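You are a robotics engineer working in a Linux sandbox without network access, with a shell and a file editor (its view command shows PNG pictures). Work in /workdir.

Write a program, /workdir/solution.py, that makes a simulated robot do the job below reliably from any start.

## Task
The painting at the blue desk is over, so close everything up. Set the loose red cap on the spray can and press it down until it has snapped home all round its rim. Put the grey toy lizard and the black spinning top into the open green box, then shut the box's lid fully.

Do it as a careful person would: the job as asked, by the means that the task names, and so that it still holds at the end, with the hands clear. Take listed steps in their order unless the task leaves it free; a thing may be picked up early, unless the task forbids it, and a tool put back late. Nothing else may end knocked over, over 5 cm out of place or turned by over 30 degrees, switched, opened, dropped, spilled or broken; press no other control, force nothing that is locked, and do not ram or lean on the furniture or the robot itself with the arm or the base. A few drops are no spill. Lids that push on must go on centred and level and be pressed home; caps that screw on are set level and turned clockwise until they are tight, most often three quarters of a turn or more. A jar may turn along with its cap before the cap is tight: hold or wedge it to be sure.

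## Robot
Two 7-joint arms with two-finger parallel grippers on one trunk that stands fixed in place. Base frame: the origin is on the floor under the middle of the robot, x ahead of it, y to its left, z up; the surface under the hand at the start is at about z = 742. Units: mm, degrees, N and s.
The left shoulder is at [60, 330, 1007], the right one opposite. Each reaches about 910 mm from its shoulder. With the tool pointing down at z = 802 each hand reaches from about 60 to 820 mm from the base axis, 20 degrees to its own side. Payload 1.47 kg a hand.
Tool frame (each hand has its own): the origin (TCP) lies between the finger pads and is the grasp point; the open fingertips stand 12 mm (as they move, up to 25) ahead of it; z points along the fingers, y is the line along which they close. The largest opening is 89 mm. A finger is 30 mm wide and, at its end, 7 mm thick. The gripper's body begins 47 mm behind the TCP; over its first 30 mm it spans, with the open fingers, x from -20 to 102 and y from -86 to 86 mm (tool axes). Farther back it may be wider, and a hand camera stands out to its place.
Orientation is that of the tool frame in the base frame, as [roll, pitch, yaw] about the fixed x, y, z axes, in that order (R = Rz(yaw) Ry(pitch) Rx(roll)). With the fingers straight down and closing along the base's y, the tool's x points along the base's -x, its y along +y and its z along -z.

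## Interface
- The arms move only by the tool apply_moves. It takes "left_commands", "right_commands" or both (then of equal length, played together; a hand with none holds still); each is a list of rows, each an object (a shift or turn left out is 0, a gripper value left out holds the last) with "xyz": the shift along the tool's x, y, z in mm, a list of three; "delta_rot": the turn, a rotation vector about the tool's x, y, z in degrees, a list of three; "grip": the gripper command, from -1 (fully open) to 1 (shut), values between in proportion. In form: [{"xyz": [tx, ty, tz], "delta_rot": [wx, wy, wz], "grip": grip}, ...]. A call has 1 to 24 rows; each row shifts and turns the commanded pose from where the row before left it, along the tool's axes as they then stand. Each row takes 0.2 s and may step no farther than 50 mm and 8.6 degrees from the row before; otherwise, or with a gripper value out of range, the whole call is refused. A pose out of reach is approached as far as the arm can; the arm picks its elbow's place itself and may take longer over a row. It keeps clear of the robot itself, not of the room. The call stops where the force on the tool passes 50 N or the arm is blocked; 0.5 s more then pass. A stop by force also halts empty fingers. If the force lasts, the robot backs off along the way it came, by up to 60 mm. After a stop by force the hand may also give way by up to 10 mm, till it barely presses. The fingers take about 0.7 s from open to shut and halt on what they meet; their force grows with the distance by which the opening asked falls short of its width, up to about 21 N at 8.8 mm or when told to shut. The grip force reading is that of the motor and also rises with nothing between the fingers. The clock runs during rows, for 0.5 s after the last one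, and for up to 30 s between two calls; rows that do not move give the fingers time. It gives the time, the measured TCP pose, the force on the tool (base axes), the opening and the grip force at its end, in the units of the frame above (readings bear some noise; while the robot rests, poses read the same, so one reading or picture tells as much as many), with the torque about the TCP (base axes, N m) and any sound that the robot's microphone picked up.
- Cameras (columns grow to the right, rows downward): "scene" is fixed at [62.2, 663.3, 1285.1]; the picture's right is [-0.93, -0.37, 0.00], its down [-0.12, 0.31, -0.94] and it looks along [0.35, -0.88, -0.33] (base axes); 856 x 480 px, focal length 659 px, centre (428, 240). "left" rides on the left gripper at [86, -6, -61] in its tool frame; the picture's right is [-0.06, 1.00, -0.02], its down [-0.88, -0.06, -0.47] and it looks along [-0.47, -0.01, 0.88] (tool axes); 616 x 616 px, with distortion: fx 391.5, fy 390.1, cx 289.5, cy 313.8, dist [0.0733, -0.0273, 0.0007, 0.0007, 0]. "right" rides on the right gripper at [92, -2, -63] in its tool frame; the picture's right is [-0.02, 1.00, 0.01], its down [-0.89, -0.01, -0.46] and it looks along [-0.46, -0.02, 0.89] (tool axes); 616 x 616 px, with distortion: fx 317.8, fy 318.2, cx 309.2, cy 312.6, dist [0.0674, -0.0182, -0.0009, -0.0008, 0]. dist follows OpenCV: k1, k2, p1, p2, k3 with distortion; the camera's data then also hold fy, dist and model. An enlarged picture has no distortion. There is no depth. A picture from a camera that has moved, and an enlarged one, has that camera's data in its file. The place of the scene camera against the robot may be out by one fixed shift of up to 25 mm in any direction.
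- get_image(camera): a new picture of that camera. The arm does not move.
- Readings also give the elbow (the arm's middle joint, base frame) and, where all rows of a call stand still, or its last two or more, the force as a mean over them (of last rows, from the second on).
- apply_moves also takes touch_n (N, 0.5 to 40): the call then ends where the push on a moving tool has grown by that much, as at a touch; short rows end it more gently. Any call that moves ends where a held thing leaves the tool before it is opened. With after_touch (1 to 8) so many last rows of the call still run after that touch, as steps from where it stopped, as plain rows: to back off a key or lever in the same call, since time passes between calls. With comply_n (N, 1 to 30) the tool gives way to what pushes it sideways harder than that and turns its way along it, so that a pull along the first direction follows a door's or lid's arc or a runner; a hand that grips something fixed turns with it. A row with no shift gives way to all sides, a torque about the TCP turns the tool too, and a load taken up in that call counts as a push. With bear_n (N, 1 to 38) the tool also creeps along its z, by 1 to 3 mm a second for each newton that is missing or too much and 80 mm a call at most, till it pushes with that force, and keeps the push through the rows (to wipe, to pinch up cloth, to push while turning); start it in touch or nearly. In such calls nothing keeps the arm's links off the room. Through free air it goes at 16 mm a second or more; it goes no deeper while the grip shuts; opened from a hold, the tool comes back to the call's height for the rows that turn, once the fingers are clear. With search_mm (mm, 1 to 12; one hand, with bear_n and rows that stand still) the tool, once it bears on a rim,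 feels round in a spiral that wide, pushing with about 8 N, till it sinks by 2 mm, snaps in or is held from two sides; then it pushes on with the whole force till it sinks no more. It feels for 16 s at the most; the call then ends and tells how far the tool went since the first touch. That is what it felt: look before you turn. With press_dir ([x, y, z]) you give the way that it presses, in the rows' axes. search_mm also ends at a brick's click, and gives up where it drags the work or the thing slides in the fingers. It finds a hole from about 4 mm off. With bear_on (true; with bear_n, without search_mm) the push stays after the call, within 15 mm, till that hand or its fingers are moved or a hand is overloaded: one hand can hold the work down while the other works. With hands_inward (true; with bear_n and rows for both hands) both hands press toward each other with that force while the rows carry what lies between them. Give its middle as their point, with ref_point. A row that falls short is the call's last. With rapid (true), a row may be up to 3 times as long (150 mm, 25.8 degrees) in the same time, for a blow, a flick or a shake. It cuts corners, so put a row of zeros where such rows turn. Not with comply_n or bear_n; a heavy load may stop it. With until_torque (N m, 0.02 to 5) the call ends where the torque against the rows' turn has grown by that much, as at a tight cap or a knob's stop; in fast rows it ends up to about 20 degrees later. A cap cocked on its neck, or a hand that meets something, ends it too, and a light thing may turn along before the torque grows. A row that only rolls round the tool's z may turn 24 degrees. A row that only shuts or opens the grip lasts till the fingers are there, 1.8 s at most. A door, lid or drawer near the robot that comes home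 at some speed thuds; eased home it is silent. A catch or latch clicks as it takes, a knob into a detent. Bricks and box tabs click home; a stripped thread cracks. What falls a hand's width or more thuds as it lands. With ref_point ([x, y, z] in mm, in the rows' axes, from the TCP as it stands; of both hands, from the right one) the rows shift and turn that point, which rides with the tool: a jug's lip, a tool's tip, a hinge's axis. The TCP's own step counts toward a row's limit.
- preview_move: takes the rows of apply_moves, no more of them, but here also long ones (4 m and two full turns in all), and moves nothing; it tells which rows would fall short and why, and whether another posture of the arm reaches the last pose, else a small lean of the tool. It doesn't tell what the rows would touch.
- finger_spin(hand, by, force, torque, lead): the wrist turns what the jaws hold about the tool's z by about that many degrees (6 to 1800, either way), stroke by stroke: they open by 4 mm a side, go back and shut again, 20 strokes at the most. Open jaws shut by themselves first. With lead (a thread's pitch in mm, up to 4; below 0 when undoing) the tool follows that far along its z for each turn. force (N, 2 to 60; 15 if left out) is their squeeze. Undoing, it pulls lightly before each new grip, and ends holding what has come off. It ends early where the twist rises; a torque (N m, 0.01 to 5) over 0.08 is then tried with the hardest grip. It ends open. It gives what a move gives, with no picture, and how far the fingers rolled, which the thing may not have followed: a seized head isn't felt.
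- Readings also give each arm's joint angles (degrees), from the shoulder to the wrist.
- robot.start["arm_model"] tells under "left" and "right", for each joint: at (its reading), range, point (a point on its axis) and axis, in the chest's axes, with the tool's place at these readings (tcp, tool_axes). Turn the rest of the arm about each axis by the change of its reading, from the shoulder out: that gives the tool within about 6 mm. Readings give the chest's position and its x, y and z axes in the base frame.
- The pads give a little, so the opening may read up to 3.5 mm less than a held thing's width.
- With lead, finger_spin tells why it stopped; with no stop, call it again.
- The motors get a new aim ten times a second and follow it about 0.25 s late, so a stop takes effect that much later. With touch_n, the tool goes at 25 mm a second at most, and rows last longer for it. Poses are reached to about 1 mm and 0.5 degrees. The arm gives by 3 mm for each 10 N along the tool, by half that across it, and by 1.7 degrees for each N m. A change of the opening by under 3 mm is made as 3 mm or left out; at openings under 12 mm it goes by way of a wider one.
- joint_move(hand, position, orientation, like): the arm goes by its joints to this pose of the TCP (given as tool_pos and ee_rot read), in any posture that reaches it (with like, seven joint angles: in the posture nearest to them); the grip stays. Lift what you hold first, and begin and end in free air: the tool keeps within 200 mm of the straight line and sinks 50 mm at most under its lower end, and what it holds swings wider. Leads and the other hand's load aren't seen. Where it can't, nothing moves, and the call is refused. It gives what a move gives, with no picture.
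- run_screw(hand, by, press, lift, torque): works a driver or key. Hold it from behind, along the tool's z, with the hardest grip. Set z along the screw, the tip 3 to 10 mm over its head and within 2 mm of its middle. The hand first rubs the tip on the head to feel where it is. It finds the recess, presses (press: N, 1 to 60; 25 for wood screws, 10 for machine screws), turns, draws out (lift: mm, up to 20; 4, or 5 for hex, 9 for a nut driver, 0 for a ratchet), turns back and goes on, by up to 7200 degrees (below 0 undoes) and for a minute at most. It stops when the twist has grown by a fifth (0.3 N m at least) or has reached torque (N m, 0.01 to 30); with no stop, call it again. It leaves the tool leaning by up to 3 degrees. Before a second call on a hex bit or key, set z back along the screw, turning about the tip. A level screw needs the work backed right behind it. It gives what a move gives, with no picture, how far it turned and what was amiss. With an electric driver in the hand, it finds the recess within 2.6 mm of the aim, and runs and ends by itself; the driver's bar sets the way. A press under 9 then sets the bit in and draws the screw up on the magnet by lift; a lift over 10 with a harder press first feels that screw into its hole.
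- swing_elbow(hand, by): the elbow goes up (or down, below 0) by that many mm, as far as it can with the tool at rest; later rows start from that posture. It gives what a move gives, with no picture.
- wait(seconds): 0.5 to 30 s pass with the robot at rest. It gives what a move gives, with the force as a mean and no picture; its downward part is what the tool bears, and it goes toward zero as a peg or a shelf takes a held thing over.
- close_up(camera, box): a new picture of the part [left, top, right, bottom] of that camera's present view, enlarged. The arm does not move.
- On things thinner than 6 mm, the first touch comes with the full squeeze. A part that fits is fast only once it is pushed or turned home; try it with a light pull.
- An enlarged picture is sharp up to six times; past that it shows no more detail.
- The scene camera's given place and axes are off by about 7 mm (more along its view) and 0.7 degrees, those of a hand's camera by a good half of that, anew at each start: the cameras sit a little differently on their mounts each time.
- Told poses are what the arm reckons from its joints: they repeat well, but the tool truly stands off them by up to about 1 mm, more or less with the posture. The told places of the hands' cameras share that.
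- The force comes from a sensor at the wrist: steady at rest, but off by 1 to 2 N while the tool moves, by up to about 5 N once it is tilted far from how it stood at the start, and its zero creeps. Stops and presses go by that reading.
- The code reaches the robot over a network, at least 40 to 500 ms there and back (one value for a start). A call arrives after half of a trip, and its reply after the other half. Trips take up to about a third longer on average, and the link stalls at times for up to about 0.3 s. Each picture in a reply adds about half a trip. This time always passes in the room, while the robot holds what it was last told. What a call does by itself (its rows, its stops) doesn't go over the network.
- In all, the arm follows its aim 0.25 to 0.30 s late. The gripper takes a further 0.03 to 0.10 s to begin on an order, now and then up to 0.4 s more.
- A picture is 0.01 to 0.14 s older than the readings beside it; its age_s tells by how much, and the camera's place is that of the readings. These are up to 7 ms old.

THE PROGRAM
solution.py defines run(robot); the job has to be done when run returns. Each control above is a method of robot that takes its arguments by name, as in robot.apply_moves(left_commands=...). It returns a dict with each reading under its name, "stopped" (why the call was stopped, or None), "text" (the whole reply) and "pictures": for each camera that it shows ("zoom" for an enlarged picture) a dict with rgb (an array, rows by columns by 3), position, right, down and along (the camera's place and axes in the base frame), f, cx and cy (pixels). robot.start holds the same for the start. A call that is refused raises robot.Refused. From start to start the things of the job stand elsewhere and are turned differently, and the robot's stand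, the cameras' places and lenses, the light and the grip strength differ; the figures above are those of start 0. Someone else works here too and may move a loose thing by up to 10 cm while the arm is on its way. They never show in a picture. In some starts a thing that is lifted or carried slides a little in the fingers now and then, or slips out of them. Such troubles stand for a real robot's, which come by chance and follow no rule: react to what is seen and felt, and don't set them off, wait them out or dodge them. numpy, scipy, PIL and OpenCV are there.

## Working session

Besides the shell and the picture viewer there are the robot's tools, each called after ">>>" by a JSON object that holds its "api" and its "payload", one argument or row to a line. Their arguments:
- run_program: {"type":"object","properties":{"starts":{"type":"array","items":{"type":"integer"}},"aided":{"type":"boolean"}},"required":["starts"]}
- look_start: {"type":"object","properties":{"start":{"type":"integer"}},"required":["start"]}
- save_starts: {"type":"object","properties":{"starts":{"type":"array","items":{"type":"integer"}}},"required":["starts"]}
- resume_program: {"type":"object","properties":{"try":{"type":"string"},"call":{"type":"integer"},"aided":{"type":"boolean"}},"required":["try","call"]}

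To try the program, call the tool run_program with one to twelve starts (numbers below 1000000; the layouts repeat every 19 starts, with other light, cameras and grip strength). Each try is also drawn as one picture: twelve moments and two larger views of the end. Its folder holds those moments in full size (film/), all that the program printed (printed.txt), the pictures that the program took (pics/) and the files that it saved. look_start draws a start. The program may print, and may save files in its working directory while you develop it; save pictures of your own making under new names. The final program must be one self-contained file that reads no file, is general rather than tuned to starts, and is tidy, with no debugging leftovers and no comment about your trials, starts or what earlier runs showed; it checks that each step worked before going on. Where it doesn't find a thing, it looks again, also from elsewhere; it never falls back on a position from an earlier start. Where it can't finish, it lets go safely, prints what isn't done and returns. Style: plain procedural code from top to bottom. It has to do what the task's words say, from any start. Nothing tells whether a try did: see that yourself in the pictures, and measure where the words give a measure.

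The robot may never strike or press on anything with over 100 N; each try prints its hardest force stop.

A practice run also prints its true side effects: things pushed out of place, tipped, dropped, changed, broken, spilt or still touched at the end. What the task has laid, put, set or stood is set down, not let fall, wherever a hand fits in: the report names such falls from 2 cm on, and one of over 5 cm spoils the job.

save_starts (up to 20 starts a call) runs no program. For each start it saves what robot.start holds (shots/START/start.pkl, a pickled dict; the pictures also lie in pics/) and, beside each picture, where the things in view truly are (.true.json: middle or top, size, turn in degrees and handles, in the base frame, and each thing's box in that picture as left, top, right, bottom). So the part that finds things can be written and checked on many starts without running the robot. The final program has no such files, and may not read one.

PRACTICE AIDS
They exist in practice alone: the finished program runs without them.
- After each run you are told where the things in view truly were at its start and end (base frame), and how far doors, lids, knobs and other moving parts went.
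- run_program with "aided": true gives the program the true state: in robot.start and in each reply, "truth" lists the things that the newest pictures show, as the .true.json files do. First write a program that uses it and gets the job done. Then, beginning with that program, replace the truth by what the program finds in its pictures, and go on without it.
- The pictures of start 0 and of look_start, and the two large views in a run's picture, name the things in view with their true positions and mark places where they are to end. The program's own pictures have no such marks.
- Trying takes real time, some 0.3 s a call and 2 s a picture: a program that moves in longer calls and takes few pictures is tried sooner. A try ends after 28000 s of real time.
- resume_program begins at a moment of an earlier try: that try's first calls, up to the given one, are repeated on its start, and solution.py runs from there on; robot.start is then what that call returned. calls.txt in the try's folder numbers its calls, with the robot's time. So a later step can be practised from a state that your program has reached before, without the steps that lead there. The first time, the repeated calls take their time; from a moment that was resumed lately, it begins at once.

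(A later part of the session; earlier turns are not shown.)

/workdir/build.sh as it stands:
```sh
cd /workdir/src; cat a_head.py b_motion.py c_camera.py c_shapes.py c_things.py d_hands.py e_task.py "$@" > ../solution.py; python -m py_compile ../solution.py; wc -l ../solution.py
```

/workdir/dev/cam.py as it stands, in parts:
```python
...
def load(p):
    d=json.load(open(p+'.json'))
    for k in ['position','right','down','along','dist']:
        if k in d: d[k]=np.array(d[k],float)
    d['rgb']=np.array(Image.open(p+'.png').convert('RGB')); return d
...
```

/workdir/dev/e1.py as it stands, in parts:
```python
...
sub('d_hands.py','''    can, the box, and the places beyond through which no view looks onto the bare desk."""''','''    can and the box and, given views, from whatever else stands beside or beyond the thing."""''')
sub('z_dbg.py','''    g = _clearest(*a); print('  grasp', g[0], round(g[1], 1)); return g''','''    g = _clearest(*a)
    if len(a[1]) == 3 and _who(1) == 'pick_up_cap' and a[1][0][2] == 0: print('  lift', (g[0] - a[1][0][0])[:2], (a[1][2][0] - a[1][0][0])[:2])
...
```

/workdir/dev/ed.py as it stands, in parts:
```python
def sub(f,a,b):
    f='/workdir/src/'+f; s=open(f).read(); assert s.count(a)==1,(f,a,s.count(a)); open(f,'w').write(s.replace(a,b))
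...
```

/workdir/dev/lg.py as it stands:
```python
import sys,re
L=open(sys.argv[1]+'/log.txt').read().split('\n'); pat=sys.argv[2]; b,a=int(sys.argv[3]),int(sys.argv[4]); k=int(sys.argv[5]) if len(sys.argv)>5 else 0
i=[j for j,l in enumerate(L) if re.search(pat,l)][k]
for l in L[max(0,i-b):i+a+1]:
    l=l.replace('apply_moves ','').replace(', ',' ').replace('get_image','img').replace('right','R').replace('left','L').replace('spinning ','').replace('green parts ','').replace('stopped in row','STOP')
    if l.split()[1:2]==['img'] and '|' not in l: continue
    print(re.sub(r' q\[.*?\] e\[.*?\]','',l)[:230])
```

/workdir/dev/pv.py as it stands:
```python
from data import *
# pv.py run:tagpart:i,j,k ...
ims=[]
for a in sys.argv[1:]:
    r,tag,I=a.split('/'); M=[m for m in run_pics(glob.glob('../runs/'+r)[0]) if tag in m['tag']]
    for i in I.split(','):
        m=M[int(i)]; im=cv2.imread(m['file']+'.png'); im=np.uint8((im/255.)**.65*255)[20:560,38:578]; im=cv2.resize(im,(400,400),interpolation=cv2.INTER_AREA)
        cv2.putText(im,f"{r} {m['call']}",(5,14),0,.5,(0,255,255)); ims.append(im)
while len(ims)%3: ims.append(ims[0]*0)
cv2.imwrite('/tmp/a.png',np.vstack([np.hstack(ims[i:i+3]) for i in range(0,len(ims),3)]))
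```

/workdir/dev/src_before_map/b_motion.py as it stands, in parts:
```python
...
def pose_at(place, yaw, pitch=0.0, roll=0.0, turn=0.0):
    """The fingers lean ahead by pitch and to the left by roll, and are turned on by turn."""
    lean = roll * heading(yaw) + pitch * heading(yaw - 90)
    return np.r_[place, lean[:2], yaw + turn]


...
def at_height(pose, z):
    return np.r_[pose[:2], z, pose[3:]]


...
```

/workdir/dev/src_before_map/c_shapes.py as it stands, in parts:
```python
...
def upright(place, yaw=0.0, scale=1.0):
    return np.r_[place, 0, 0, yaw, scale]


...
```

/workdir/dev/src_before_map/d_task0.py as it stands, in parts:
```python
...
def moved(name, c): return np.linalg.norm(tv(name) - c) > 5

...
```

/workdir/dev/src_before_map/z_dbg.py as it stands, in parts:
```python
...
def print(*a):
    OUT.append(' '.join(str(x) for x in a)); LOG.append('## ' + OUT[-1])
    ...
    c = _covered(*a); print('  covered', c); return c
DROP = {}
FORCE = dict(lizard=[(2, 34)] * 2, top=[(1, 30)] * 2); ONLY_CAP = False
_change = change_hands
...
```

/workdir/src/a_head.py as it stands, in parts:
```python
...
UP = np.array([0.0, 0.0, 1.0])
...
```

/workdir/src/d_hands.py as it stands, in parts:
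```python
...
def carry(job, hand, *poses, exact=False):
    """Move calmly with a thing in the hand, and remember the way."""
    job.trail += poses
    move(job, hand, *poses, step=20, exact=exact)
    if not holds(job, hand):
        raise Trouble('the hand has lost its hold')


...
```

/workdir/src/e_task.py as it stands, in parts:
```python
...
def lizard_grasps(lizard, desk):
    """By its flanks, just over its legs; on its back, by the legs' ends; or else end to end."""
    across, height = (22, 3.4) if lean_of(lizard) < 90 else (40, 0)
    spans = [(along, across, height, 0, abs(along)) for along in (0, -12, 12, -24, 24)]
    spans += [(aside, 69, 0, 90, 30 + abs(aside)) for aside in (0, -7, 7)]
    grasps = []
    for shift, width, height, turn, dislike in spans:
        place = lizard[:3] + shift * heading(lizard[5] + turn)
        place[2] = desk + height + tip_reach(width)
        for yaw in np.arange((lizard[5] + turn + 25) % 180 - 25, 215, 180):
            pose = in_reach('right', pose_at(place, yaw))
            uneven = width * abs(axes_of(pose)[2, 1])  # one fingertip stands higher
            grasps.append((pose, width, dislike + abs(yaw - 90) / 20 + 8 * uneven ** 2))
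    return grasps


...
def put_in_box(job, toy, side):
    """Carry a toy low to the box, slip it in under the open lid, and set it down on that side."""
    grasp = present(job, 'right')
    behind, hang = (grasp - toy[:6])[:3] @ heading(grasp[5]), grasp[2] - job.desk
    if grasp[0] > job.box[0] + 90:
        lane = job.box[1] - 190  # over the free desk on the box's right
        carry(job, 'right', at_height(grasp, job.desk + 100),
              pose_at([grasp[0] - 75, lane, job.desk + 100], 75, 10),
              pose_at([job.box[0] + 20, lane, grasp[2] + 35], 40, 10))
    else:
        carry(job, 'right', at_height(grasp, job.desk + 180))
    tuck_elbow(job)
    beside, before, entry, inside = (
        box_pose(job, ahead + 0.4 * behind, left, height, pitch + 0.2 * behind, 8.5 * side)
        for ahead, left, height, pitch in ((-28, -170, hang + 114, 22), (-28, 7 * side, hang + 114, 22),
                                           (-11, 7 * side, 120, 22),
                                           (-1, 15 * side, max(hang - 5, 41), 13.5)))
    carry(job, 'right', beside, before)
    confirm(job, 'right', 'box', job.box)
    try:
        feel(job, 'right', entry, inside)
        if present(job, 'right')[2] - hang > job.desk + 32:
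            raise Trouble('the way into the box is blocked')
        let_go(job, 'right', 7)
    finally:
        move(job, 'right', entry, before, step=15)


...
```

View /tmp/a.png

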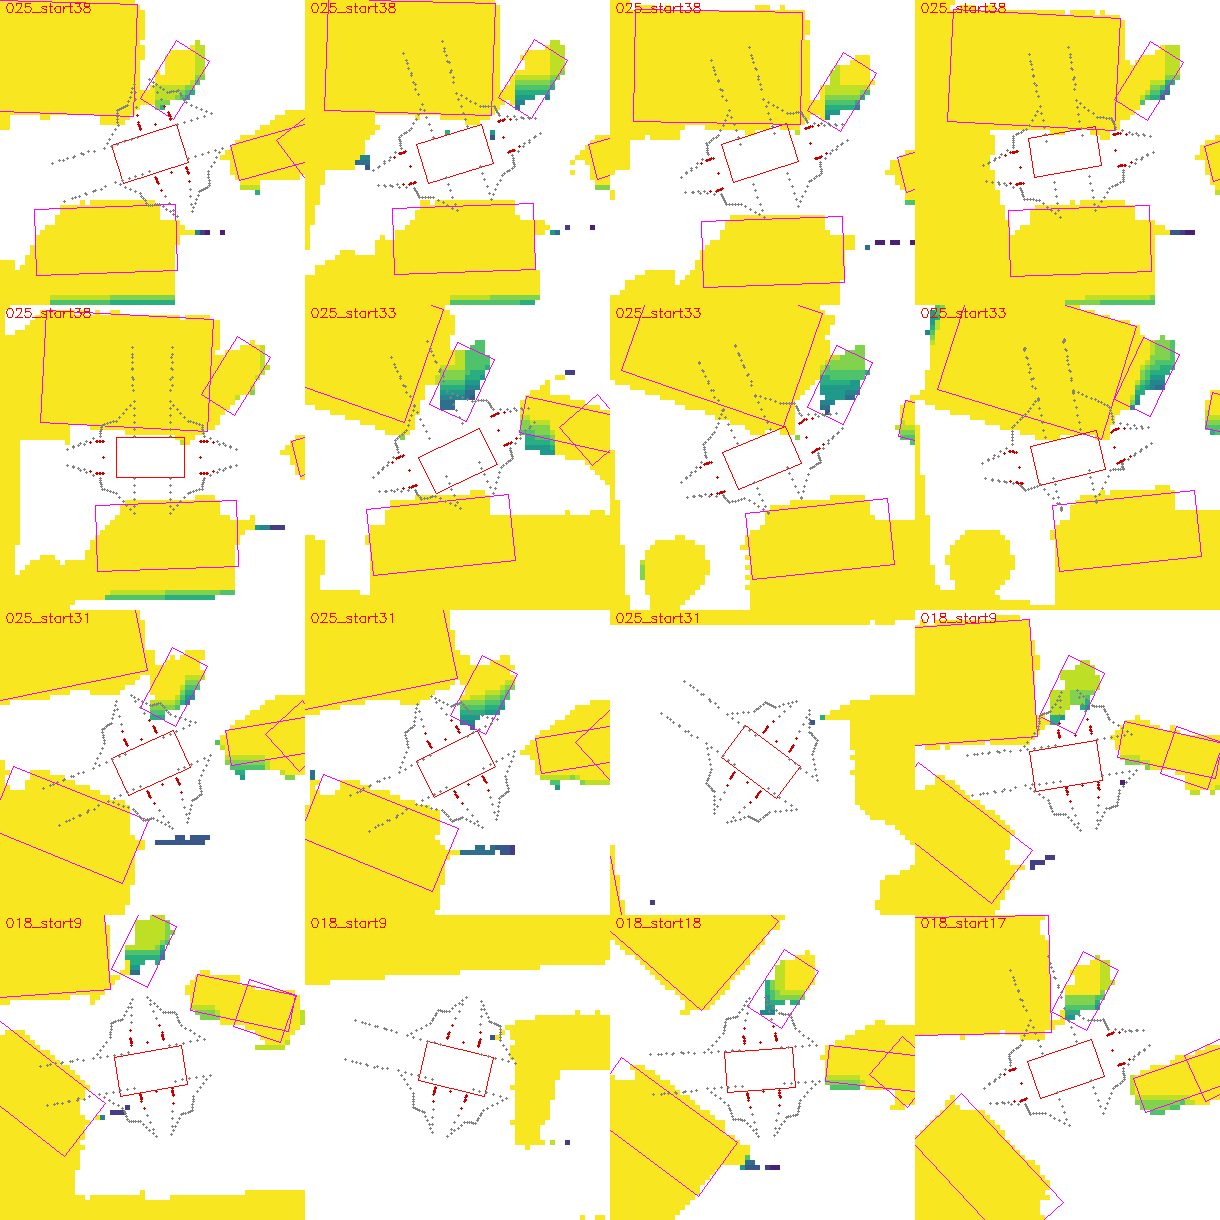

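```bash
cd /workdir/dev && export OMP_NUM_THREADS=1 && python - <<'EOF'
from ed import *
sub('e_task.py',"for aside in (0, -7, 7)]","for aside in (0, -6, 6, -12, 12)]")
sub('e_task.py','''        lane = job.box[1] - 190  # over the free desk on the box's right
        carry(job, 'right', at_height(grasp, job.desk + 100),
              pose_at([grasp[0] - 75, lane, job.desk + 100], 75, 10),
              pose_at([job.box[0] + 20, lane, grasp[2] + 35], 40, 10))
''','''        free = np.r_[job.box[:2] + [20, -190], grasp[2]]  # on the bare desk to the box's right
        carry(job, 'right', at_height(grasp, job.desk + 100),
              pose_at([grasp[0] - 75, free[1], job.desk + 100], 75, 10),
              pose_at(free + 35 * UP, 40, 10))
        job.trail[:-1] = [moved(grasp, upright(grasp[:3], grasp[5]), upright(free, 40))]
''')
sub('z_dbg.py',"FORCE = dict(lizard=[(2, 34)] * 2, top=[(1, 30)] * 2)","FORCE = {}")
EOF
bash ../build.sh z_dbg.py
```

```text
1234 ../solution.py
```

>>> {"api": "run_program", "payload": {
  "starts": [33,38],
  "aided": true
}}

```text
start 33: the program ran to its end; ended at 503 s after 314 calls; force stops 0; side effects: none; picture: runs/027_start33/film.png
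truly, at the start (base frame, mm): spray can middle [374.0, 219.0, 830.0], turned -70.0 degrees; toy lizard middle [790.0, -313.0, 752.0], turned -64.0 degrees; green parts box inside top [469.0, -55.0, 751.0], turned -78.0 degrees; spinning top middle [759.0, -176.0, 773.0], turned -49.0 degrees; green parts box lid middle [515.0, -45.0, 921.0], turned to 108.4 degrees (shut 0.0, open 112.0); green parts box middle [467.0, -55.0, 806.0], turned -78.0 degrees; spool feeder dry button middle [602.0, -79.0, 782.0], slid to -0.0 (shut 0.0, open 3.0); lid middle [517.0, 198.0, 771.0], turned -56.0 degrees; filament spool middle [750.0, 2.0, 870.0], turned 6.0 degrees; spool feeder lid middle [725.0, 131.0, 939.0], turned to -0.0 degrees (shut 0.0, open 72.0); model tower middle [662.0, -376.0, 780.0], turned -109.0 degrees; gantry lead middle [534.0, 356.0, 827.0]; open printer preheat button middle [409.0, 363.0, 773.0], slid to -0.0 (shut 0.0, open 3.0); toy lizard middle [711.0, -309.0, 752.0], turned -24.0 degrees; nozzle tray middle [754.0, -199.0, 761.0], turned -102.0 degrees; brass nozzle middle [748.0, -225.0, 755.0], turned -92.0 degrees
truly, at the end (base frame, mm): spray can middle [378.0, 218.0, 830.0], turned -70.0 degrees; green parts box lid middle [470.0, -54.0, 850.0], turned to -0.0 degrees (shut 0.0, open 112.0); lid middle [378.0, 218.0, 907.0], turned -59.0 degrees; green parts box middle [468.0, -55.0, 806.0], turned -78.0 degrees; spool feeder dry button middle [602.0, -79.0, 782.0], slid to -0.0 (shut 0.0, open 3.0); open printer preheat button middle [409.0, 363.0, 773.0], slid to -0.0 (shut 0.0, open 3.0); open printer stop button middle [406.0, 391.0, 773.0], slid to -0.0 (shut 0.0, open 3.0); gantry lead middle [534.0, 356.0, 827.0]; filament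 spool middle [750.0, 2.0, 870.0], turned 6.0 degrees; spool feeder lid middle [725.0, 131.0, 939.0], turned to -0.0 degrees (shut 0.0, open 72.0); open printer start button middle [403.0, 419.0, 773.0], slid to -0.0 (shut 0.0, open 3.0); open printer next file button middle [400.0, 447.0, 773.0], slid to -0.0 (shut 0.0, open 3.0); filament spool middle [741.0, 89.0, 870.0], turned 6.0 degrees; open printer power switch middle [393.0, 519.0, 783.0], turned to 50.0 degrees (shut 0.0, open 50.0); spool feeder middle [725.0, 123.0, 811.0], turned -84.0 degrees; filament spool middle [732.0, 177.0, 870.0], turned 6.0 degrees
truly, parts that move: green parts box lid turns from 0 (shut) to 112 (open) degrees: 108.4 at the start, -0 to 108.4 on the way, -0 at the end; spool feeder dry button slides from 0 (shut) to 3 (open) mm: -0 at the start, -0 to -0 on the way, -0 at the end; spool feeder lid turns from 0 (shut) to 72 (open) degrees: -0 at the start, -0 to -0 on the way, -0 at the end; open printer preheat button slides from 0 (shut) to 3 (open) mm: -0 at the start, -0 to -0 on the way, -0 at the end; open printer stop button slides from 0 (shut) to 3 (open) mm: -0 at the start, -0 to -0 on the way, -0 at the end; open printer start button slides from 0 (shut) to 3 (open) mm: -0 at the start, -0 to -0 on the way, -0 at the end; open printer next file button slides from 0 (shut) to 3 (open) mm: -0 at the start, -0 to -0 on the way, -0 at the end; open printer power switch turns from 0 (shut) to 50 (open) degrees: 50 at the start, 50 to 50 on the way, 50 at the end

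start 38: the program ran to its end; ended at 528 s after 325 calls; force stops 0; side effects: none; picture: runs/027_start38/film.png
truly, at the start (base frame, mm): spray can middle [459.0, 45.0, 828.0], turned 94.0 degrees; toy lizard middle [676.0, -421.0, 747.0], turned -72.0 degrees; green parts box inside top [395.0, -129.0, 745.0], turned -93.0 degrees; spinning top middle [667.0, -259.0, 768.0], turned -53.0 degrees; green parts box lid middle [446.0, -132.0, 917.0], turned to 112.0 degrees (shut 0.0, open 112.0); spool feeder lid middle [674.0, 38.0, 934.0], turned to -0.0 degrees (shut 0.0, open 72.0); lid middle [453.0, 137.0, 766.0], turned -96.0 degrees; spool feeder dry button middle [524.0, -154.0, 776.0], slid to -0.0 (shut 0.0, open 3.0); green parts box middle [393.0, -129.0, 801.0], turned -93.0 degrees; filament spool middle [681.0, -93.0, 864.0], turned -2.0 degrees; filament spool middle [684.0, -5.0, 864.0], turned -2.0 degrees; filament spool middle [686.0, 83.0, 864.0], turned -2.0 degrees; gantry lead middle [521.0, 281.0, 821.0]; model tower middle [560.0, -472.0, 774.0], turned -92.0 degrees; toy lizard middle [602.0, -396.0, 747.0], turned -32.0 degrees; filament spool middle [688.0, 171.0, 864.0], turned 177.0 degrees
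truly, at the end (base frame, mm): spray can middle [461.0, 44.0, 828.0], turned 94.0 degrees; toy lizard middle [387.0, -123.0, 751.0], turned -155.0 degrees; green parts box inside top [397.0, -129.0, 745.0], turned -93.0 degrees; spinning top middle [395.0, -155.0, 768.0], turned -111.0 degrees; green parts box lid middle [397.0, -129.0, 846.0], turned to -0.0 degrees (shut 0.0, open 112.0); lid middle [461.0, 44.0, 908.0], turned -96.0 degrees; green parts box middle [394.0, -129.0, 801.0], turned -93.0 degrees; spool feeder dry button middle [524.0, -154.0, 776.0], slid to -0.0 (shut 0.0, open 3.0); open printer preheat button middle [390.0, 310.0, 767.0], slid to -0.0 (shut 0.0, open 3.0); open printer stop button middle [391.0, 338.0, 767.0], slid to -0.0 (shut 0.0, open 3.0); gantry lead middle [521.0, 281.0, 821.0]; open printer start button middle [392.0, 366.0, 767.0], slid to -0.0 (shut 0.0, open 3.0); open printer next file button middle [393.0, 394.0, 767.0], slid to -0.0 (shut 0.0, open 3.0); filament spool middle [681.0, -93.0, 864.0], turned -2.0 degrees; spool feeder lid middle [674.0, 38.0, 934.0], turned to -0.0 degrees (shut 0.0, open 72.0); open printer power switch middle [394.0, 466.0, 778.0], turned to 50.0 degrees (shut 0.0, open 50.0)
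truly, parts that move: green parts box lid turns from 0 (shut) to 112 (open) degrees: 112 at the start, 0 to 112 on the way, -0 at the end; spool feeder lid turns from 0 (shut) to 72 (open) degrees: -0 at the start, -0 to -0 on the way, -0 at the end; spool feeder dry button slides from 0 (shut) to 3 (open) mm: -0 at the start, -0 to -0 on the way, -0 at the end; open printer preheat button slides from 0 (shut) to 3 (open) mm: -0 at the start, -0 to -0 on the way, -0 at the end; open printer stop button slides from 0 (shut) to 3 (open) mm: -0 at the start, -0 to -0 on the way, -0 at the end; open printer start button slides from 0 (shut) to 3 (open) mm: -0 at the start, -0 to -0 on the way, -0 at the end; open printer next file button slides from 0 (shut) to 3 (open) mm: -0 at the start, -0 to -0 on the way, -0 at the end; open printer power switch turns from 0 (shut) to 50 (open) degrees: 50 at the start, 50 to 50 on the way, 50 at the end
```

```bash
cd /workdir/dev && python sm.py 027; grep "found [lt]" ../runs/027*/out.txt; python pv.py 027_start33/stow/3,4,5 027_start38/stow/3,4,5 027_start33/look_at_box/1,-2 027_start38/look_at_box/-2
```

```text
027_start33 Fcap100 Fcan87 G(514,196 y20 l20 w61) cap100 cap100 cap94 L(-10,0/-20,0) can44! held(-3.3 -0.4 3.7 0.2 -0.2 93) f10.6 p-1.3snap cap100 h9.4 cap100 Fbox87 Fbox87 box74 c0 Fliz84 G(781,-302 y116 l1 w22) liz69! liz67 f7.6 liz62 box77 f8.9 box75 c8 Fbox87 box74 c8 Ftop66 G(758,-175 y75 l10 w50) top92! top73! top63 box75 f7.4 box75 c30 Fbox87 f18.7 p-3.9click box80 <<Done: th>>
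027_start38 Fcap100 Fcan87 G(447,139 y-20 l30 w63) cap100 cap100 cap83 L can53 held(0.5 0.1 -1.2 -0 0 81) f10.6 p-1.5snap cap95 h9.4 cap97 Fbox91 Fbox90 box80 c0 Fliz88 G(666,-396 y108 l0 w22) liz81 liz75 f7.3 liz53 box53 f10.4 box75 c8 Fbox87 box78 c8 Ftop73 G(667,-257 y75 l10 w50) top84! top74! top50! box73 f6.4 box80 c31 Fbox90 f18.5 p-4.7click box78 <<Done: th>>
../runs/027_start33/out.txt:  found lizard [ 787.  -313.   752.8   -0.     0.   116.     1. ] [ 0 69 35 -9 80 87 84 72 61]
../runs/027_start33/out.txt:  found top [ 758.5 -175.3  789.9    0.     0.     0.     1. ] [66 60 62  0 26 62 54 78 33]
../runs/027_start38/out.txt:  found lizard [ 674.  -419.   746.7   -0.     0.   108.     1. ] [ 0 78 62 65 74 88 91 81 74]
../runs/027_start38/out.txt:  found top [ 667.5 -257.2  784.5    0.     0.     0.     1. ] [48 56 73 58 67 68 83 72 72]
```

View /tmp/a.png

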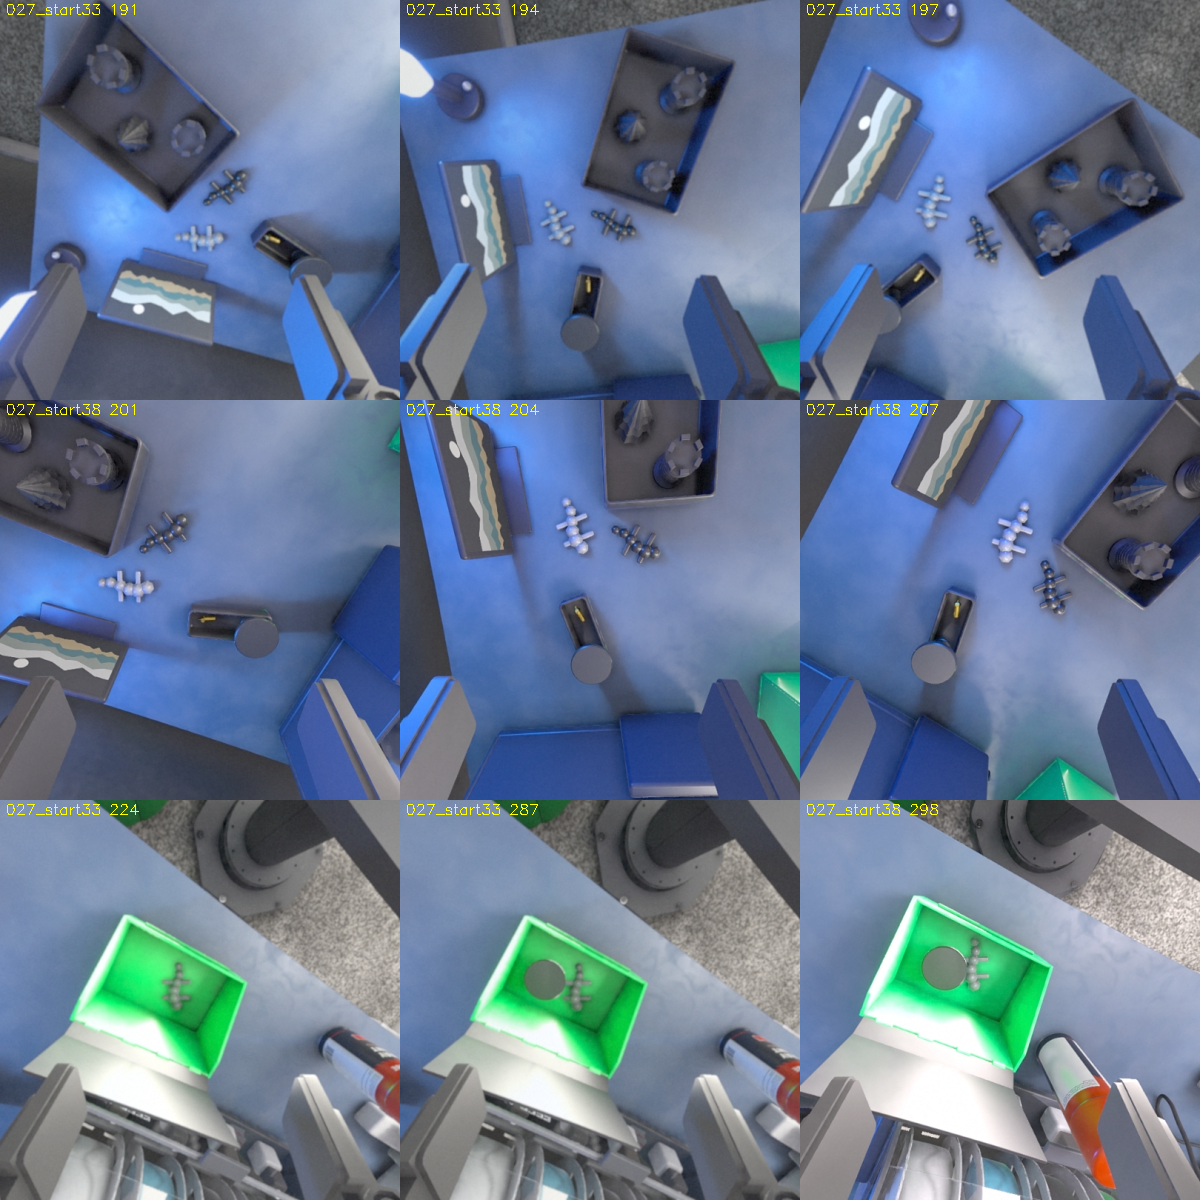

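```bash
cd /workdir/dev && python lg.py ../runs/027_start33 "feel pick_up" 3 16; python lg.py ../runs/027_start38 "feel pick_up" 3 16; grep "conf pick_up top" ../runs/027*/out.txt; python - <<'EOF'
import pickle
for s in (33,38):
    M=pickle.load(open(f'/workdir/runs/027_start{s}/meta.pkl','rb'))
    for m in M:
        if m['tag'] in('pick_up:lizard','pick_up:top'): t=m['truth']['grey' if 'liz' in m['tag'] else 'spinning top']; print(m['thing'].round(1).tolist(),round(m['desk'],1),t['centre'],t['size'],t['foot_top_z'])
EOF
```

```text
##   conf pick_up lizard [ 0.7 -0.5  1.7] 67
207 R t315.8 [784.7 -302.2 819.5] [-178.1 -0.7 -64.0] w32.3 F[-0.1 -0.2 -0.3]  
208 R t319.9 [784.9 -303.0 777.4] [-178.2 -1.1 -64.0] w32.3 F[-0.2 -0.4 0.5] STOP 17 (R hand): the forc 
##   feel pick_up 7.6
##   conf pick_up lizard [ 0.8 -0.8  1. ] 62
211 R t323.8 [785.1 -302.9 777.9] [-178.1 -1.2 -64.0] w22.1 F[-0.1 -0.6 2.1]   | grey: 790 -313 753 t0 y-64
212 R t329.1 [487.7 -246.3 812.9] [179.5 9.8 -139.9] w22.1 F[0.2 -0.7 -0.3]   | grey: 482 -249 785 t13 y-140
213 swing_elbow R t330.2 [487.9 -246.3 813.3] [179.8 9.9 -139.9] w22.1 F[-0.2 -0.3 -0.2]  
214 R t333.7 [443.6 -52.4 891.4] [-176.5 25.2 -140.6] w22.1 F[0.0 -0.5 -0.3]   | grey: 445 -52 862 t28 y-140
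##   conf put_in_box box [ 1.3  1.  -1. ] 77
217 R t340.9 [467.0 -42.6 807.2] [-179.3 19.9 -141.0] w22.1 F[-0.4 -0.3 -0.1]   | grey: 465 -42 778 t23 y-141
218 R t342.6 [468.4 -41.1 797.5] [-179.8 18.7 -141.2] w22.1 F[-0.7 -0.4 0.5] STOP 5 (R hand): the force  | grey: 466 -41 768 t21 y-141 | box lid: 516 -45 921 n108.4
##   feel put_in_box 8.9
219 R t344.6 [468.5 -41.2 797.5] [179.6 18.4 -141.5] w28.7 F[-0.1 -0.5 0.0]   | grey: 466 -41 756 t0 y-141
220 R t346.6 [442.8 -53.2 891.0] [-176.0 25.2 -139.8] w28.7 F[0.0 -0.3 -0.4]  
221 R t349.0 [458.2 -58.0 1027.8] [173.1 -13.0 -140.6] w28.7 F[-0.8 -0.6 -0.5]  
222 R t350.3 [458.1 -57.8 1027.8] [173.1 -13.1 -140.5] w88.4 F[-0.4 -0.4 -0.1]  
218 R t340.1 [667.0 -398.2 814.1] [-179.9 0.0 -72.0] w31.6 F[-0.1 0.0 0.1]  
219 R t341.1 [666.2 -397.5 815.4] [-179.9 0.0 -72.0] w31.9 F[-0.1 -0.3 0.1]  
220 R t345.2 [666.4 -397.7 771.3] [179.7 -0.4 -72.0] w31.6 F[0.0 -0.2 0.5] STOP 17 (R hand): the forc  | grey: 676 -422 747 t0 y-73
##   feel pick_up 7.3
##   conf pick_up lizard [ 0.2 -0.9  1.7] 53
223 R t349.2 [666.7 -397.7 771.8] [179.5 -0.1 -71.9] w22.1 F[-0.3 -0.2 2.8]   | grey: 673 -423 747 t0 y-72
224 R t353.9 [413.7 -318.8 806.1] [-179.8 10.0 -139.9] w22.1 F[-0.2 0.4 0.4]   | grey: 397 -332 777 t10 y-140
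225 swing_elbow R t355.0 [413.8 -318.7 805.9] [-179.8 10.0 -139.8] w22.1 F[-0.3 0.0 0.5]  
226 R t359.9 [375.8 -120.9 886.8] [-175.4 27.7 -154.5] w22.1 F[-0.9 0.8 1.7]   | grey: 367 -127 853 t28 y-154
227 wait R   | grey: 367 -128 853 t28 y-154
228 img R   | grey: 367 -127 853 t28 y-154
##   conf put_in_box box [ 0.7  0.5 -1.6] 53
229 R t367.4 [401.3 -116.5 804.0] [-178.0 21.8 -154.9] w22.1 F[-0.6 0.4 1.4]   | grey: 389 -123 772 t22 y-155
230 R t368.9 [401.7 -116.1 794.7] [-178.8 21.2 -155.2] w22.1 F[-0.8 0.4 1.4] STOP 4 (R hand): the force  | grey: 388 -122 763 t19 y-155 | box lid: 447 -132 917 n112
##   feel put_in_box 10.4
231 R t370.0 [401.9 -116.1 794.8] [-178.7 21.2 -155.2] w29.2 F[-0.8 0.6 1.4]   | grey: 387 -123 751 t0 y-155
232 R t372.1 [376.7 -121.3 886.9] [-175.1 27.6 -153.9] w29.2 F[-1.0 0.4 1.9]  
233 R t374.5 [384.8 -128.0 1023.9] [173.2 -13.7 -154.4] w29.2 F[0.2 -1.2 -0.8]  
234 R t375.9 [384.8 -128.0 1024.3] [173.2 -13.6 -154.5] w88.8 F[0.1 -0.9 -0.5]  
../runs/027_start33/out.txt:  conf pick_up top [-0.  -1.2  2.8] 92
../runs/027_start33/out.txt:  conf pick_up top [-0.1 -1.4  2.3] 73
../runs/027_start33/out.txt:  conf pick_up top [-0.2 -0.8  1. ] 63
../runs/027_start38/out.txt:  conf pick_up top [-0.5 -2.6  3.7] 84
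../runs/027_start38/out.txt:  conf pick_up top [ 0.1 -2.1  2.4] 74
../runs/027_start38/out.txt:  conf pick_up top [-0.4 -3.1  1.9] 50
[787.0, -313.0, 752.8, -0.0, 0.0, 116.0, 1.0] 748.8 [790.0, -313.0, 752.0] [68.0, 40.0, 11.0] [747.0, 758.0]
[789.3, -313.0, 750.5, -0.7, 0.3, 116.0, 1.0] 748.8 [790.0, -313.0, 752.0] [68.0, 40.0, 11.0] [747.0, 758.0]
[789.5, -312.9, 750.6, 0.1, 0.5, 116.4, 1.0] 748.8 [790.0, -313.0, 752.0] [68.0, 40.0, 11.0] [747.0, 758.0]
[758.5, -175.3, 789.9, 0.0, 0.0, 0.0, 1.0] 748.8 [759.0, -176.0, 773.0] [50.0, 50.0, 45.0] [751.0, 796.0]
[759.1, -175.0, 790.5, -1.9, 2.6, 0.0, 1.0] 748.8 [759.0, -176.0, 773.0] [50.0, 50.0, 45.0] [751.0, 796.0]
[759.4, -174.8, 790.6, -0.7, 2.7, 0.0, 1.0] 748.8 [759.0, -176.0, 773.0] [50.0, 50.0, 45.0] [751.0, 796.0]
[674.0, -419.0, 746.7, -0.0, 0.0, 108.0, 1.0] 742.7 [676.0, -421.0, 747.0] [68.0, 40.0, 11.0] [741.0, 752.0]
[675.3, -419.8, 744.2, 1.3, -3.1, 108.3, 1.0] 742.7 [676.0, -421.0, 747.0] [68.0, 40.0, 11.0] [741.0, 752.0]
[675.3, -419.8, 744.4, 1.6, -2.8, 108.4, 1.0] 742.7 [676.0, -422.0, 747.0] [68.0, 40.0, 11.0] [741.0, 752.0]
[667.5, -257.2, 784.5, 0.0, 0.0, 0.0, 1.0] 742.7 [667.0, -259.0, 768.0] [50.0, 50.0, 45.0] [745.0, 790.0]
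[667.5, -257.0, 785.0, -1.9, 1.9, 0.0, 1.0] 742.7 [667.0, -259.0, 768.0] [50.0, 50.0, 45.0] [745.0, 790.0]
[667.5, -256.9, 785.1, -1.8, 2.0, 0.0, 1.0] 742.7 [667.0, -259.0, 768.0] [50.0, 50.0, 45.0] [745.0, 790.0]
```

```bash
cd /workdir/dev && export OMP_NUM_THREADS=1 && python - <<'EOF'
from ed import *
sub('e_task.py',"(22, 3.4)","(22, 4.5)")
sub('z_dbg.py',"DROP = {}\n","""_lg = lizard_grasps
def lizard_grasps(*a): return [g for g in _lg(*a) if not LONG or g[1] > 60]
DROP = {}
LONG = True
""")
EOF
bash ../build.sh z_dbg.py
```

```text
1237 ../solution.py
```

>>> {"api": "run_program", "payload": {
  "starts": [39,42,44],
  "aided": true
}}

```text
start 39: the program ran to its end; ended at 577 s after 373 calls; force stops 0; side effects: none; picture: runs/028_start39/film.png
truly, at the start (base frame, mm): spray can middle [358.0, -69.0, 825.0], turned -87.0 degrees; toy lizard middle [711.0, -522.0, 748.0], turned -86.0 degrees; green parts box inside top [433.0, -200.0, 746.0], turned -82.0 degrees; spinning top middle [704.0, -377.0, 769.0], turned 136.0 degrees; green parts box lid middle [482.0, -194.0, 914.0], turned to 112.0 degrees (shut 0.0, open 112.0); lid middle [463.0, 42.0, 766.0], turned -64.0 degrees; gantry lead middle [568.0, 185.0, 822.0]; open printer preheat button middle [442.0, 215.0, 768.0], slid to -0.0 (shut 0.0, open 3.0); spool feeder lid middle [718.0, -64.0, 935.0], turned to -0.0 degrees (shut 0.0, open 72.0); green parts box middle [430.0, -200.0, 800.0], turned -82.0 degrees; open printer stop button middle [444.0, 243.0, 768.0], slid to -0.0 (shut 0.0, open 3.0); open printer start button middle [445.0, 271.0, 768.0], slid to -0.0 (shut 0.0, open 3.0); filament spool middle [731.0, -20.0, 865.0], turned -3.0 degrees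; filament spool middle [736.0, 68.0, 865.0], turned 176.0 degrees; open printer next file button middle [447.0, 299.0, 768.0], slid to -0.0 (shut 0.0, open 3.0); filament spool middle [726.0, -108.0, 865.0], turned -3.0 degrees
truly, at the end (base frame, mm): spray can middle [360.0, -70.0, 825.0], turned -88.0 degrees; green parts box inside top [433.0, -200.0, 746.0], turned -82.0 degrees; green parts box lid middle [433.0, -200.0, 844.0], turned to -0.0 degrees (shut 0.0, open 112.0); lid middle [360.0, -70.0, 902.0], turned -65.0 degrees; green parts box middle [431.0, -201.0, 800.0], turned -82.0 degrees; spool feeder dry button middle [563.0, -252.0, 777.0], slid to -0.0 (shut 0.0, open 3.0); open printer next file button middle [447.0, 299.0, 768.0], slid to -0.0 (shut 0.0, open 3.0); open printer start button middle [445.0, 271.0, 768.0], slid to -0.0 (shut 0.0, open 3.0); open printer stop button middle [444.0, 243.0, 768.0], slid to -0.0 (shut 0.0, open 3.0); spool feeder lid middle [718.0, -64.0, 935.0], turned to -0.0 degrees (shut 0.0, open 72.0); filament spool middle [722.0, -196.0, 865.0], turned -3.0 degrees; open printer preheat button middle [442.0, 215.0, 768.0], slid to -0.0 (shut 0.0, open 3.0); filament spool middle [726.0, -108.0, 865.0], turned -3.0 degrees; gantry lead middle [568.0, 185.0, 822.0]; filament tube middle [676.0, 431.0, 1167.0]; open printer gantry middle [686.0, 416.0, 990.0], slid to -0.0 (shut -112.0, open 100.0)
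truly, parts that move: green parts box lid turns from 0 (shut) to 112 (open) degrees: 112 at the start, -0 to 112 on the way, -0 at the end; open printer preheat button slides from 0 (shut) to 3 (open) mm: -0 at the start, -0 to -0 on the way, -0 at the end; spool feeder lid turns from 0 (shut) to 72 (open) degrees: -0 at the start, -0 to -0 on the way, -0 at the end; open printer stop button slides from 0 (shut) to 3 (open) mm: -0 at the start, -0 to -0 on the way, -0 at the end; open printer start button slides from 0 (shut) to 3 (open) mm: -0 at the start, -0 to -0 on the way, -0 at the end; open printer next file button slides from 0 (shut) to 3 (open) mm: -0 at the start, -0 to -0 on the way, -0 at the end; open printer power switch turns from 0 (shut) to 50 (open) degrees: 50 at the start, 50 to 50 on the way, 50 at the end; open printer gantry slides from -112 (shut) to 100 (open) mm: -0 at the start, -0 to -0 on the way, -0 at the end

start 42: the program ran to its end; ended at 607 s after 383 calls; force stops 1, the hardest at 50 N; side effects: none; picture: runs/028_start42/film.png
truly, at the start (base frame, mm): spray can middle [438.0, -42.0, 834.0], turned -89.0 degrees; toy lizard middle [633.0, -499.0, 756.0], turned -94.0 degrees; green parts box inside top [379.0, -169.0, 754.0], turned -102.0 degrees; spinning top middle [641.0, -340.0, 777.0], turned 159.0 degrees; green parts box lid middle [430.0, -179.0, 929.0], turned to 112.0 degrees (shut 0.0, open 112.0); lid middle [391.0, 81.0, 775.0], turned -124.0 degrees; spool feeder lid middle [667.0, -38.0, 943.0], turned to -0.0 degrees (shut 0.0, open 72.0); model tower middle [511.0, -537.0, 783.0], turned -96.0 degrees; green parts box middle [376.0, -168.0, 811.0], turned -102.0 degrees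; spool feeder dry button middle [502.0, -217.0, 785.0], slid to -0.0 (shut 0.0, open 3.0); gantry lead middle [528.0, 222.0, 830.0]; toy lizard middle [559.0, -466.0, 756.0], turned -36.0 degrees; open printer preheat button middle [407.0, 256.0, 776.0], slid to -0.0 (shut 0.0, open 3.0)
truly, at the end (base frame, mm): spray can middle [439.0, -43.0, 834.0], turned -90.0 degrees; green parts box inside top [379.0, -169.0, 754.0], turned -102.0 degrees; green parts box lid middle [379.0, -169.0, 857.0], turned to -0.0 degrees (shut 0.0, open 112.0); lid middle [439.0, -43.0, 913.0], turned -124.0 degrees; green parts box middle [376.0, -168.0, 811.0], turned -102.0 degrees; spool feeder dry button middle [502.0, -217.0, 785.0], slid to -0.0 (shut 0.0, open 3.0); open printer stop button middle [410.0, 284.0, 776.0], slid to -0.0 (shut 0.0, open 3.0); open printer start button middle [414.0, 312.0, 776.0], slid to -0.0 (shut 0.0, open 3.0); open printer preheat button middle [407.0, 256.0, 776.0], slid to -0.0 (shut 0.0, open 3.0); open printer next file button middle [417.0, 339.0, 776.0], slid to -0.0 (shut 0.0, open 3.0); gantry lead middle [528.0, 222.0, 830.0]; filament spool middle [664.0, -170.0, 873.0], turned -6.0 degrees; spool feeder lid middle [667.0, -38.0, 943.0], turned to -0.0 degrees (shut 0.0, open 72.0); filament spool middle [673.0, -82.0, 873.0], turned -6.0 degrees; open printer gantry middle [662.0, 443.0, 999.0], slid to -0.0 (shut -112.0, open 100.0); spool feeder middle [665.0, -46.0, 814.0], turned -96.0 degrees
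truly, parts that move: green parts box lid turns from 0 (shut) to 112 (open) degrees: 112 at the start, -0 to 112 on the way, -0 at the end; spool feeder lid turns from 0 (shut) to 72 (open) degrees: -0 at the start, -0 to -0 on the way, -0 at the end; spool feeder dry button slides from 0 (shut) to 3 (open) mm: -0 at the start, -0 to -0 on the way, -0 at the end; open printer preheat button slides from 0 (shut) to 3 (open) mm: -0 at the start, -0 to -0 on the way, -0 at the end; open printer stop button slides from 0 (shut) to 3 (open) mm: -0 at the start, -0 to -0 on the way, -0 at the end; open printer start button slides from 0 (shut) to 3 (open) mm: -0 at the start, -0 to -0 on the way, -0 at the end; open printer next file button slides from 0 (shut) to 3 (open) mm: -0 at the start, -0 to -0 on the way, -0 at the end; open printer gantry slides from -112 (shut) to 100 (open) mm: -0 at the start, -0 to -0 on the way, -0 at the end

start 44: the program ran to its end; ended at 617 s after 319 calls; force stops 0; side effects: none; picture: runs/028_start44/film.png
truly, at the start (base frame, mm): spray can middle [323.0, 51.0, 846.0], turned -105.0 degrees; toy lizard middle [619.0, -416.0, 756.0], turned -90.0 degrees; green parts box inside top [348.0, -101.0, 754.0], turned -94.0 degrees; spinning top middle [599.0, -280.0, 777.0], turned -20.0 degrees; green parts box lid middle [400.0, -105.0, 930.0], turned to 112.0 degrees (shut 0.0, open 112.0); spool feeder lid middle [627.0, 39.0, 943.0], turned to -0.0 degrees (shut 0.0, open 72.0); filament spool middle [641.0, 83.0, 873.0], turned -4.0 degrees; filament spool middle [636.0, -4.0, 873.0], turned -4.0 degrees; filament spool middle [647.0, 171.0, 873.0], turned 175.0 degrees; filament spool middle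 [630.0, -92.0, 873.0], turned -4.0 degrees; model tower middle [486.0, -452.0, 783.0], turned -111.0 degrees; spool feeder middle [625.0, 31.0, 814.0], turned -94.0 degrees; toy lizard middle [538.0, -392.0, 756.0], turned -34.0 degrees; model tower middle [452.0, -546.0, 783.0], turned -31.0 degrees; model tree middle [508.0, -514.0, 787.0], turned -71.0 degrees; black tray middle [488.0, -506.0, 776.0], turned -111.0 degrees
truly, at the end (base frame, mm): spray can middle [324.0, 50.0, 846.0], turned -105.0 degrees; green parts box inside top [349.0, -100.0, 754.0], turned -93.0 degrees; spinning top middle [325.0, -146.0, 788.0], turned -99.0 degrees; green parts box lid middle [349.0, -100.0, 857.0], turned to -0.0 degrees (shut 0.0, open 112.0); lid middle [324.0, 50.0, 936.0], turned -122.0 degrees; green parts box middle [346.0, -100.0, 811.0], turned -93.0 degrees; spool feeder dry button middle [470.0, -147.0, 785.0], slid to -0.0 (shut 0.0, open 3.0); gantry lead middle [481.0, 291.0, 830.0]; open printer preheat button middle [355.0, 322.0, 776.0], slid to -0.0 (shut 0.0, open 3.0); open printer stop button middle [357.0, 350.0, 776.0], slid to -0.0 (shut 0.0, open 3.0); open printer start button middle [359.0, 378.0, 776.0], slid to -0.0 (shut 0.0, open 3.0); open printer next file button middle [361.0, 406.0, 776.0], slid to -0.0 (shut 0.0, open 3.0); filament spool middle [630.0, -92.0, 873.0], turned -4.0 degrees; spool feeder lid middle [627.0, 39.0, 943.0], turned to -0.0 degrees (shut 0.0, open 72.0); filament spool middle [636.0, -4.0, 873.0], turned -4.0 degrees; open printer gantry middle [602.0, 520.0, 999.0], slid to -0.0 (shut -112.0, open 100.0)
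truly, parts that move: green parts box lid turns from 0 (shut) to 112 (open) degrees: 112 at the start, -0 to 112 on the way, -0 at the end; spool feeder lid turns from 0 (shut) to 72 (open) degrees: -0 at the start, -0 to -0 on the way, -0 at the end; spool feeder dry button slides from 0 (shut) to 3 (open) mm: -0 at the start, -0 to -0 on the way, -0 at the end; open printer preheat button slides from 0 (shut) to 3 (open) mm: -0 at the start, -0 to -0 on the way, -0 at the end; open printer stop button slides from 0 (shut) to 3 (open) mm: -0 at the start, -0 to -0 on the way, -0 at the end; open printer start button slides from 0 (shut) to 3 (open) mm: -0 at the start, -0 to -0 on the way, -0 at the end; open printer next file button slides from 0 (shut) to 3 (open) mm: -0 at the start, -0 to -0 on the way, -0 at the end; open printer gantry slides from -112 (shut) to 100 (open) mm: -0 at the start, -0 to -0 on the way, -0 at the end
```

```bash
cd /workdir/dev && python sm.py 028; grep "found [lt]" ../runs/028*/out.txt
```

```text
028_start39 Fcap100 Fcan80 G(461,42 y12 l10 w60) cap100 cap100 cap100 L can47 held(0.1 0.7 -0.7 0.1 -0.2 98) f10.2 p-2.0snap cap95 h9.4 cap93 Fbox82 Fbox81 box75 c0 Fliz85 G(709,-520 y4 l0 w69) liz83 liz77! liz50 <<SLIP>>
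   Fbox80 box81 c0 Fliz89 G(517,-386 y52 l0 w69) liz72 liz69 f2.9 liz51 box86 box76 c8 Fbox78 box80 c8 Ftop81 G(705,-377 y75 l10 w50) top87! top78 top62 box70 f17.2 box81 c31 Fbox80 f21.1 p-4.5click box78 <<Done: th>>
028_start42 Fcap100 Fcan81 G(389,82 y12 l10 w61) cap100 cap100 cap100 L can53 held(-0.1 -0.2 0.7 0 0.3 98) f32.5 <<the cap does not go down over the can>>
   Fcap100 Fcan86 G(388,83 y-20 l10 w62) cap100 cap100 cap96 L can50 held(0.4 0.3 0.2 0.6 0.5 96) f11.0 p-1.8snap cap93 h10.5 cap95 Fbox80 Fbox72 box76 c0 Fliz86 G(627,-497 y176 l0 w69) liz75 liz67 f2.8 liz62 box73 <<SLIP>>
   Fbox77 box76 c8 Fbox69 box82 c8 Ftop72 G(642,-339 y75 l10 w50) top87! top53 top36 box73 f18.1 box83 c20 Fbox69 f18.3 p-4.1click box81 <<Done: th>>
028_start44 Fcap100 Fcan87 G(417,163 y20 l10 w70) cap100 cap100 cap98 L can43! held(0.3 -0.4 -0.7 0.3 -0.2 98) f11.0 p-14.5 cap97 h10.7 p-1.3snap cap95 Fbox78 Fbox70 box85 c0 Fliz85 G(630,-414 y0 l0 w69) liz76 liz75 f2.9 liz59 box60 box82 c8 Fbox68 box81 c8 Ftop80 G(600,-279 y75 l10 w50) top92! top75 top53 box74 f20.5 box80 c13 Fbox70 f19.1 p-4.4click box85 <<Done: th>>
../runs/028_start39/out.txt:  found lizard [ 709.  -520.   746.6   -0.     0.    94.     1. ] [ 0 77 83  3 10 84 90 85 79]
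../runs/028_start39/out.txt:  found lizard [ 517.  -386.   746.6   -0.     0.   142.     1. ] [89 88 89 83 86 78 61 54 40]
../runs/028_start39/out.txt:  found top [ 705.1 -377.3  784.3    0.     0.     0.     1. ] [32 55  1 40 81 61 81 77 85]
../runs/028_start42/out.txt:  found lizard [ 633.  -498.   753.7    0.     0.    86.     1. ] [ 0 82 86 75 11 86 90 84 78]
../runs/028_start42/out.txt:  found top [ 642.1 -339.7  794.1    0.     0.     0.     1. ] [27 62 34 10 70 58 72 54 72]
../runs/028_start44/out.txt:  found lizard [ 618.  -414.   754.9    0.     0.    90.     1. ] [ 0 84 82 64 85 87 83 71 61]
../runs/028_start44/out.txt:  found top [ 600.7 -279.   793.7    0.     0.     0.     1. ] [58 56 80 56 77 64 81 77 66]
```

```bash
cd /workdir/dev && python lg.py ../runs/028_start42 "feel set_cap" 7 6; grep -n "STOP\|stopped" ../runs/028_start42/log.txt | grep -v "the forc" | cut -c1-260; grep -n "50\b" ../runs/028_start42/calls.txt | head; head -c 600 ../runs/028_start42/calls.txt; python lg.py ../runs/028_start42 "slipped" 5 4
```

```text
37 L t68.3 [389.2 81.2 850.9] [-179.8 9.8 -168.3] w62.0 F[-0.1 0.0 0.0]   | lid: 390 81 834 t0 y-124
38 L t71.8 [436.5 -41.2 971.5] [-179.8 9.8 -168.3] w62.0 F[-0.2 0.1 0.1]   | lid: 438 -41 955 t0 y-124
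##   conf set_cap_on_can can [ 1.  -1.   0.2] 53
##   held [-0.1 -0.2  0.7  0.   0.3] 98
41 L t74.8 [437.1 -42.2 972.6] [-179.5 10.1 -168.2] w62.0 F[-0.2 0.1 -0.2]   | lid: 438 -42 956 t0 y-124
42 L t77.8 [437.8 -42.5 951.3] [-179.1 10.2 -168.1] w62.0 F[-0.1 0.1 0.1] STOP 12 (L hand): the force  | lid: 439 -43 935 t1 y-124 | box lid: 429 -179 929 n111.9
##   feel set_cap_on_can 32.5
## cap_the_can: the cap does not go down over the can
43 L t81.6 [388.8 82.4 821.9] [179.7 9.4 -168.4] w62.0 F[0.0 -0.1 0.2]   | lid: 390 83 806 t1 y-124 | spray can: 438 -42 834 t0 y-90 | box lid: 429 -180 929 n111.9
44 L t83.9 [388.9 82.0 790.9] [-179.9 9.8 -168.3] w62.0 F[0.0 0.1 0.1]   | lid: 390 82 775 t0 y-124
45 L t85.2 [388.9 82.0 790.8] [-179.9 9.8 -168.3] w69.9 F[0.0 0.1 0.2]  
46 L t88.5 [389.4 83.1 1040.8] [-179.4 9.7 -168.2] w69.9 F[0.1 -0.1 0.2]  
47 L t89.6 [353.7 67.5 1074.6] [179.9 0.2 -169.4] w69.9 F[-0.1 0.1 0.1]  
284:280 apply_moves right t444.8 [379.5, -156.8, 821.1] [-179.4, 19.9, -165.1] w57.2 F[0.8, -0.4, 0.2] q[-28, -23, 71, 161, 54, 14, 159] e[-4, -238, 1283] stopped in row 20 (right hand): the held  | grey: 385 -157 760 t0 y87
50:50 92.1 s get_image
78:78 150.0 s get_image
149:149 250.7 s apply_moves
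150:150 251.9 s apply_moves
250:250 383.0 s wait
348:348 550.6 s wait
349:349 550.7 s get_image
350:350 556.5 s apply_moves
1 1.3 s swing_elbow
2 4.3 s apply_moves
3 6.0 s apply_moves
4 6.8 s apply_moves
5 8.2 s wait
6 8.3 s get_image
7 10.0 s apply_moves
8 11.3 s wait
9 11.4 s get_image
10 12.9 s apply_moves
11 14.2 s wait
12 14.3 s get_image
13 16.4 s apply_moves
14 17.8 s wait
15 18.0 s get_image
16 20.0 s apply_moves
17 21.3 s wait
18 21.5 s get_image
19 23.5 s apply_moves
20 24.8 s wait
21 24.9 s get_image
22 36.6 s apply_moves
23 40.9 s apply_moves
24 47.2 s apply_moves
25 48.5 s wait
26 48.7 s get_image
27 53.2 s apply_moves
28 54.5 s wait
29 54.6 s get_image
30 57.1 s apply_moves
31 58.0 s apply_moves
32 58277 R t438.7 [355.9 -157.1 884.2] [-177.0 24.6 -164.4] w68.0 F[0.9 -0.5 0.0]   | grey: 358 -158 865 t28 y104
##   conf put_in_box box [0.9 1.  0.2] 73
280 R t444.8 [379.5 -156.8 821.1] [-179.4 19.9 -165.1] w57.2 F[0.8 -0.4 0.2] STOP 20 (R hand): the held  | grey: 385 -157 760 t0 y87
281 R t446.7 [354.9 -157.0 883.9] [-176.9 24.8 -164.7] w57.2 F[0.9 -0.4 -0.1]  
## stow: what was held has slipped from the fingers
282 R t449.0 [355.9 -156.6 1040.6] [-176.9 24.7 -164.7] w57.2 F[1.1 -0.3 -0.1]  
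283 R t451.1 [348.7 -170.5 1054.1] [179.9 -0.2 -118.9] w57.2 F[-0.2 -0.2 0.1]  
284 R t452.4 [348.8 -170.1 1054.4] [179.9 -0.2 -118.9] w88.8 F[-0.2 0.1 -0.1]  
```

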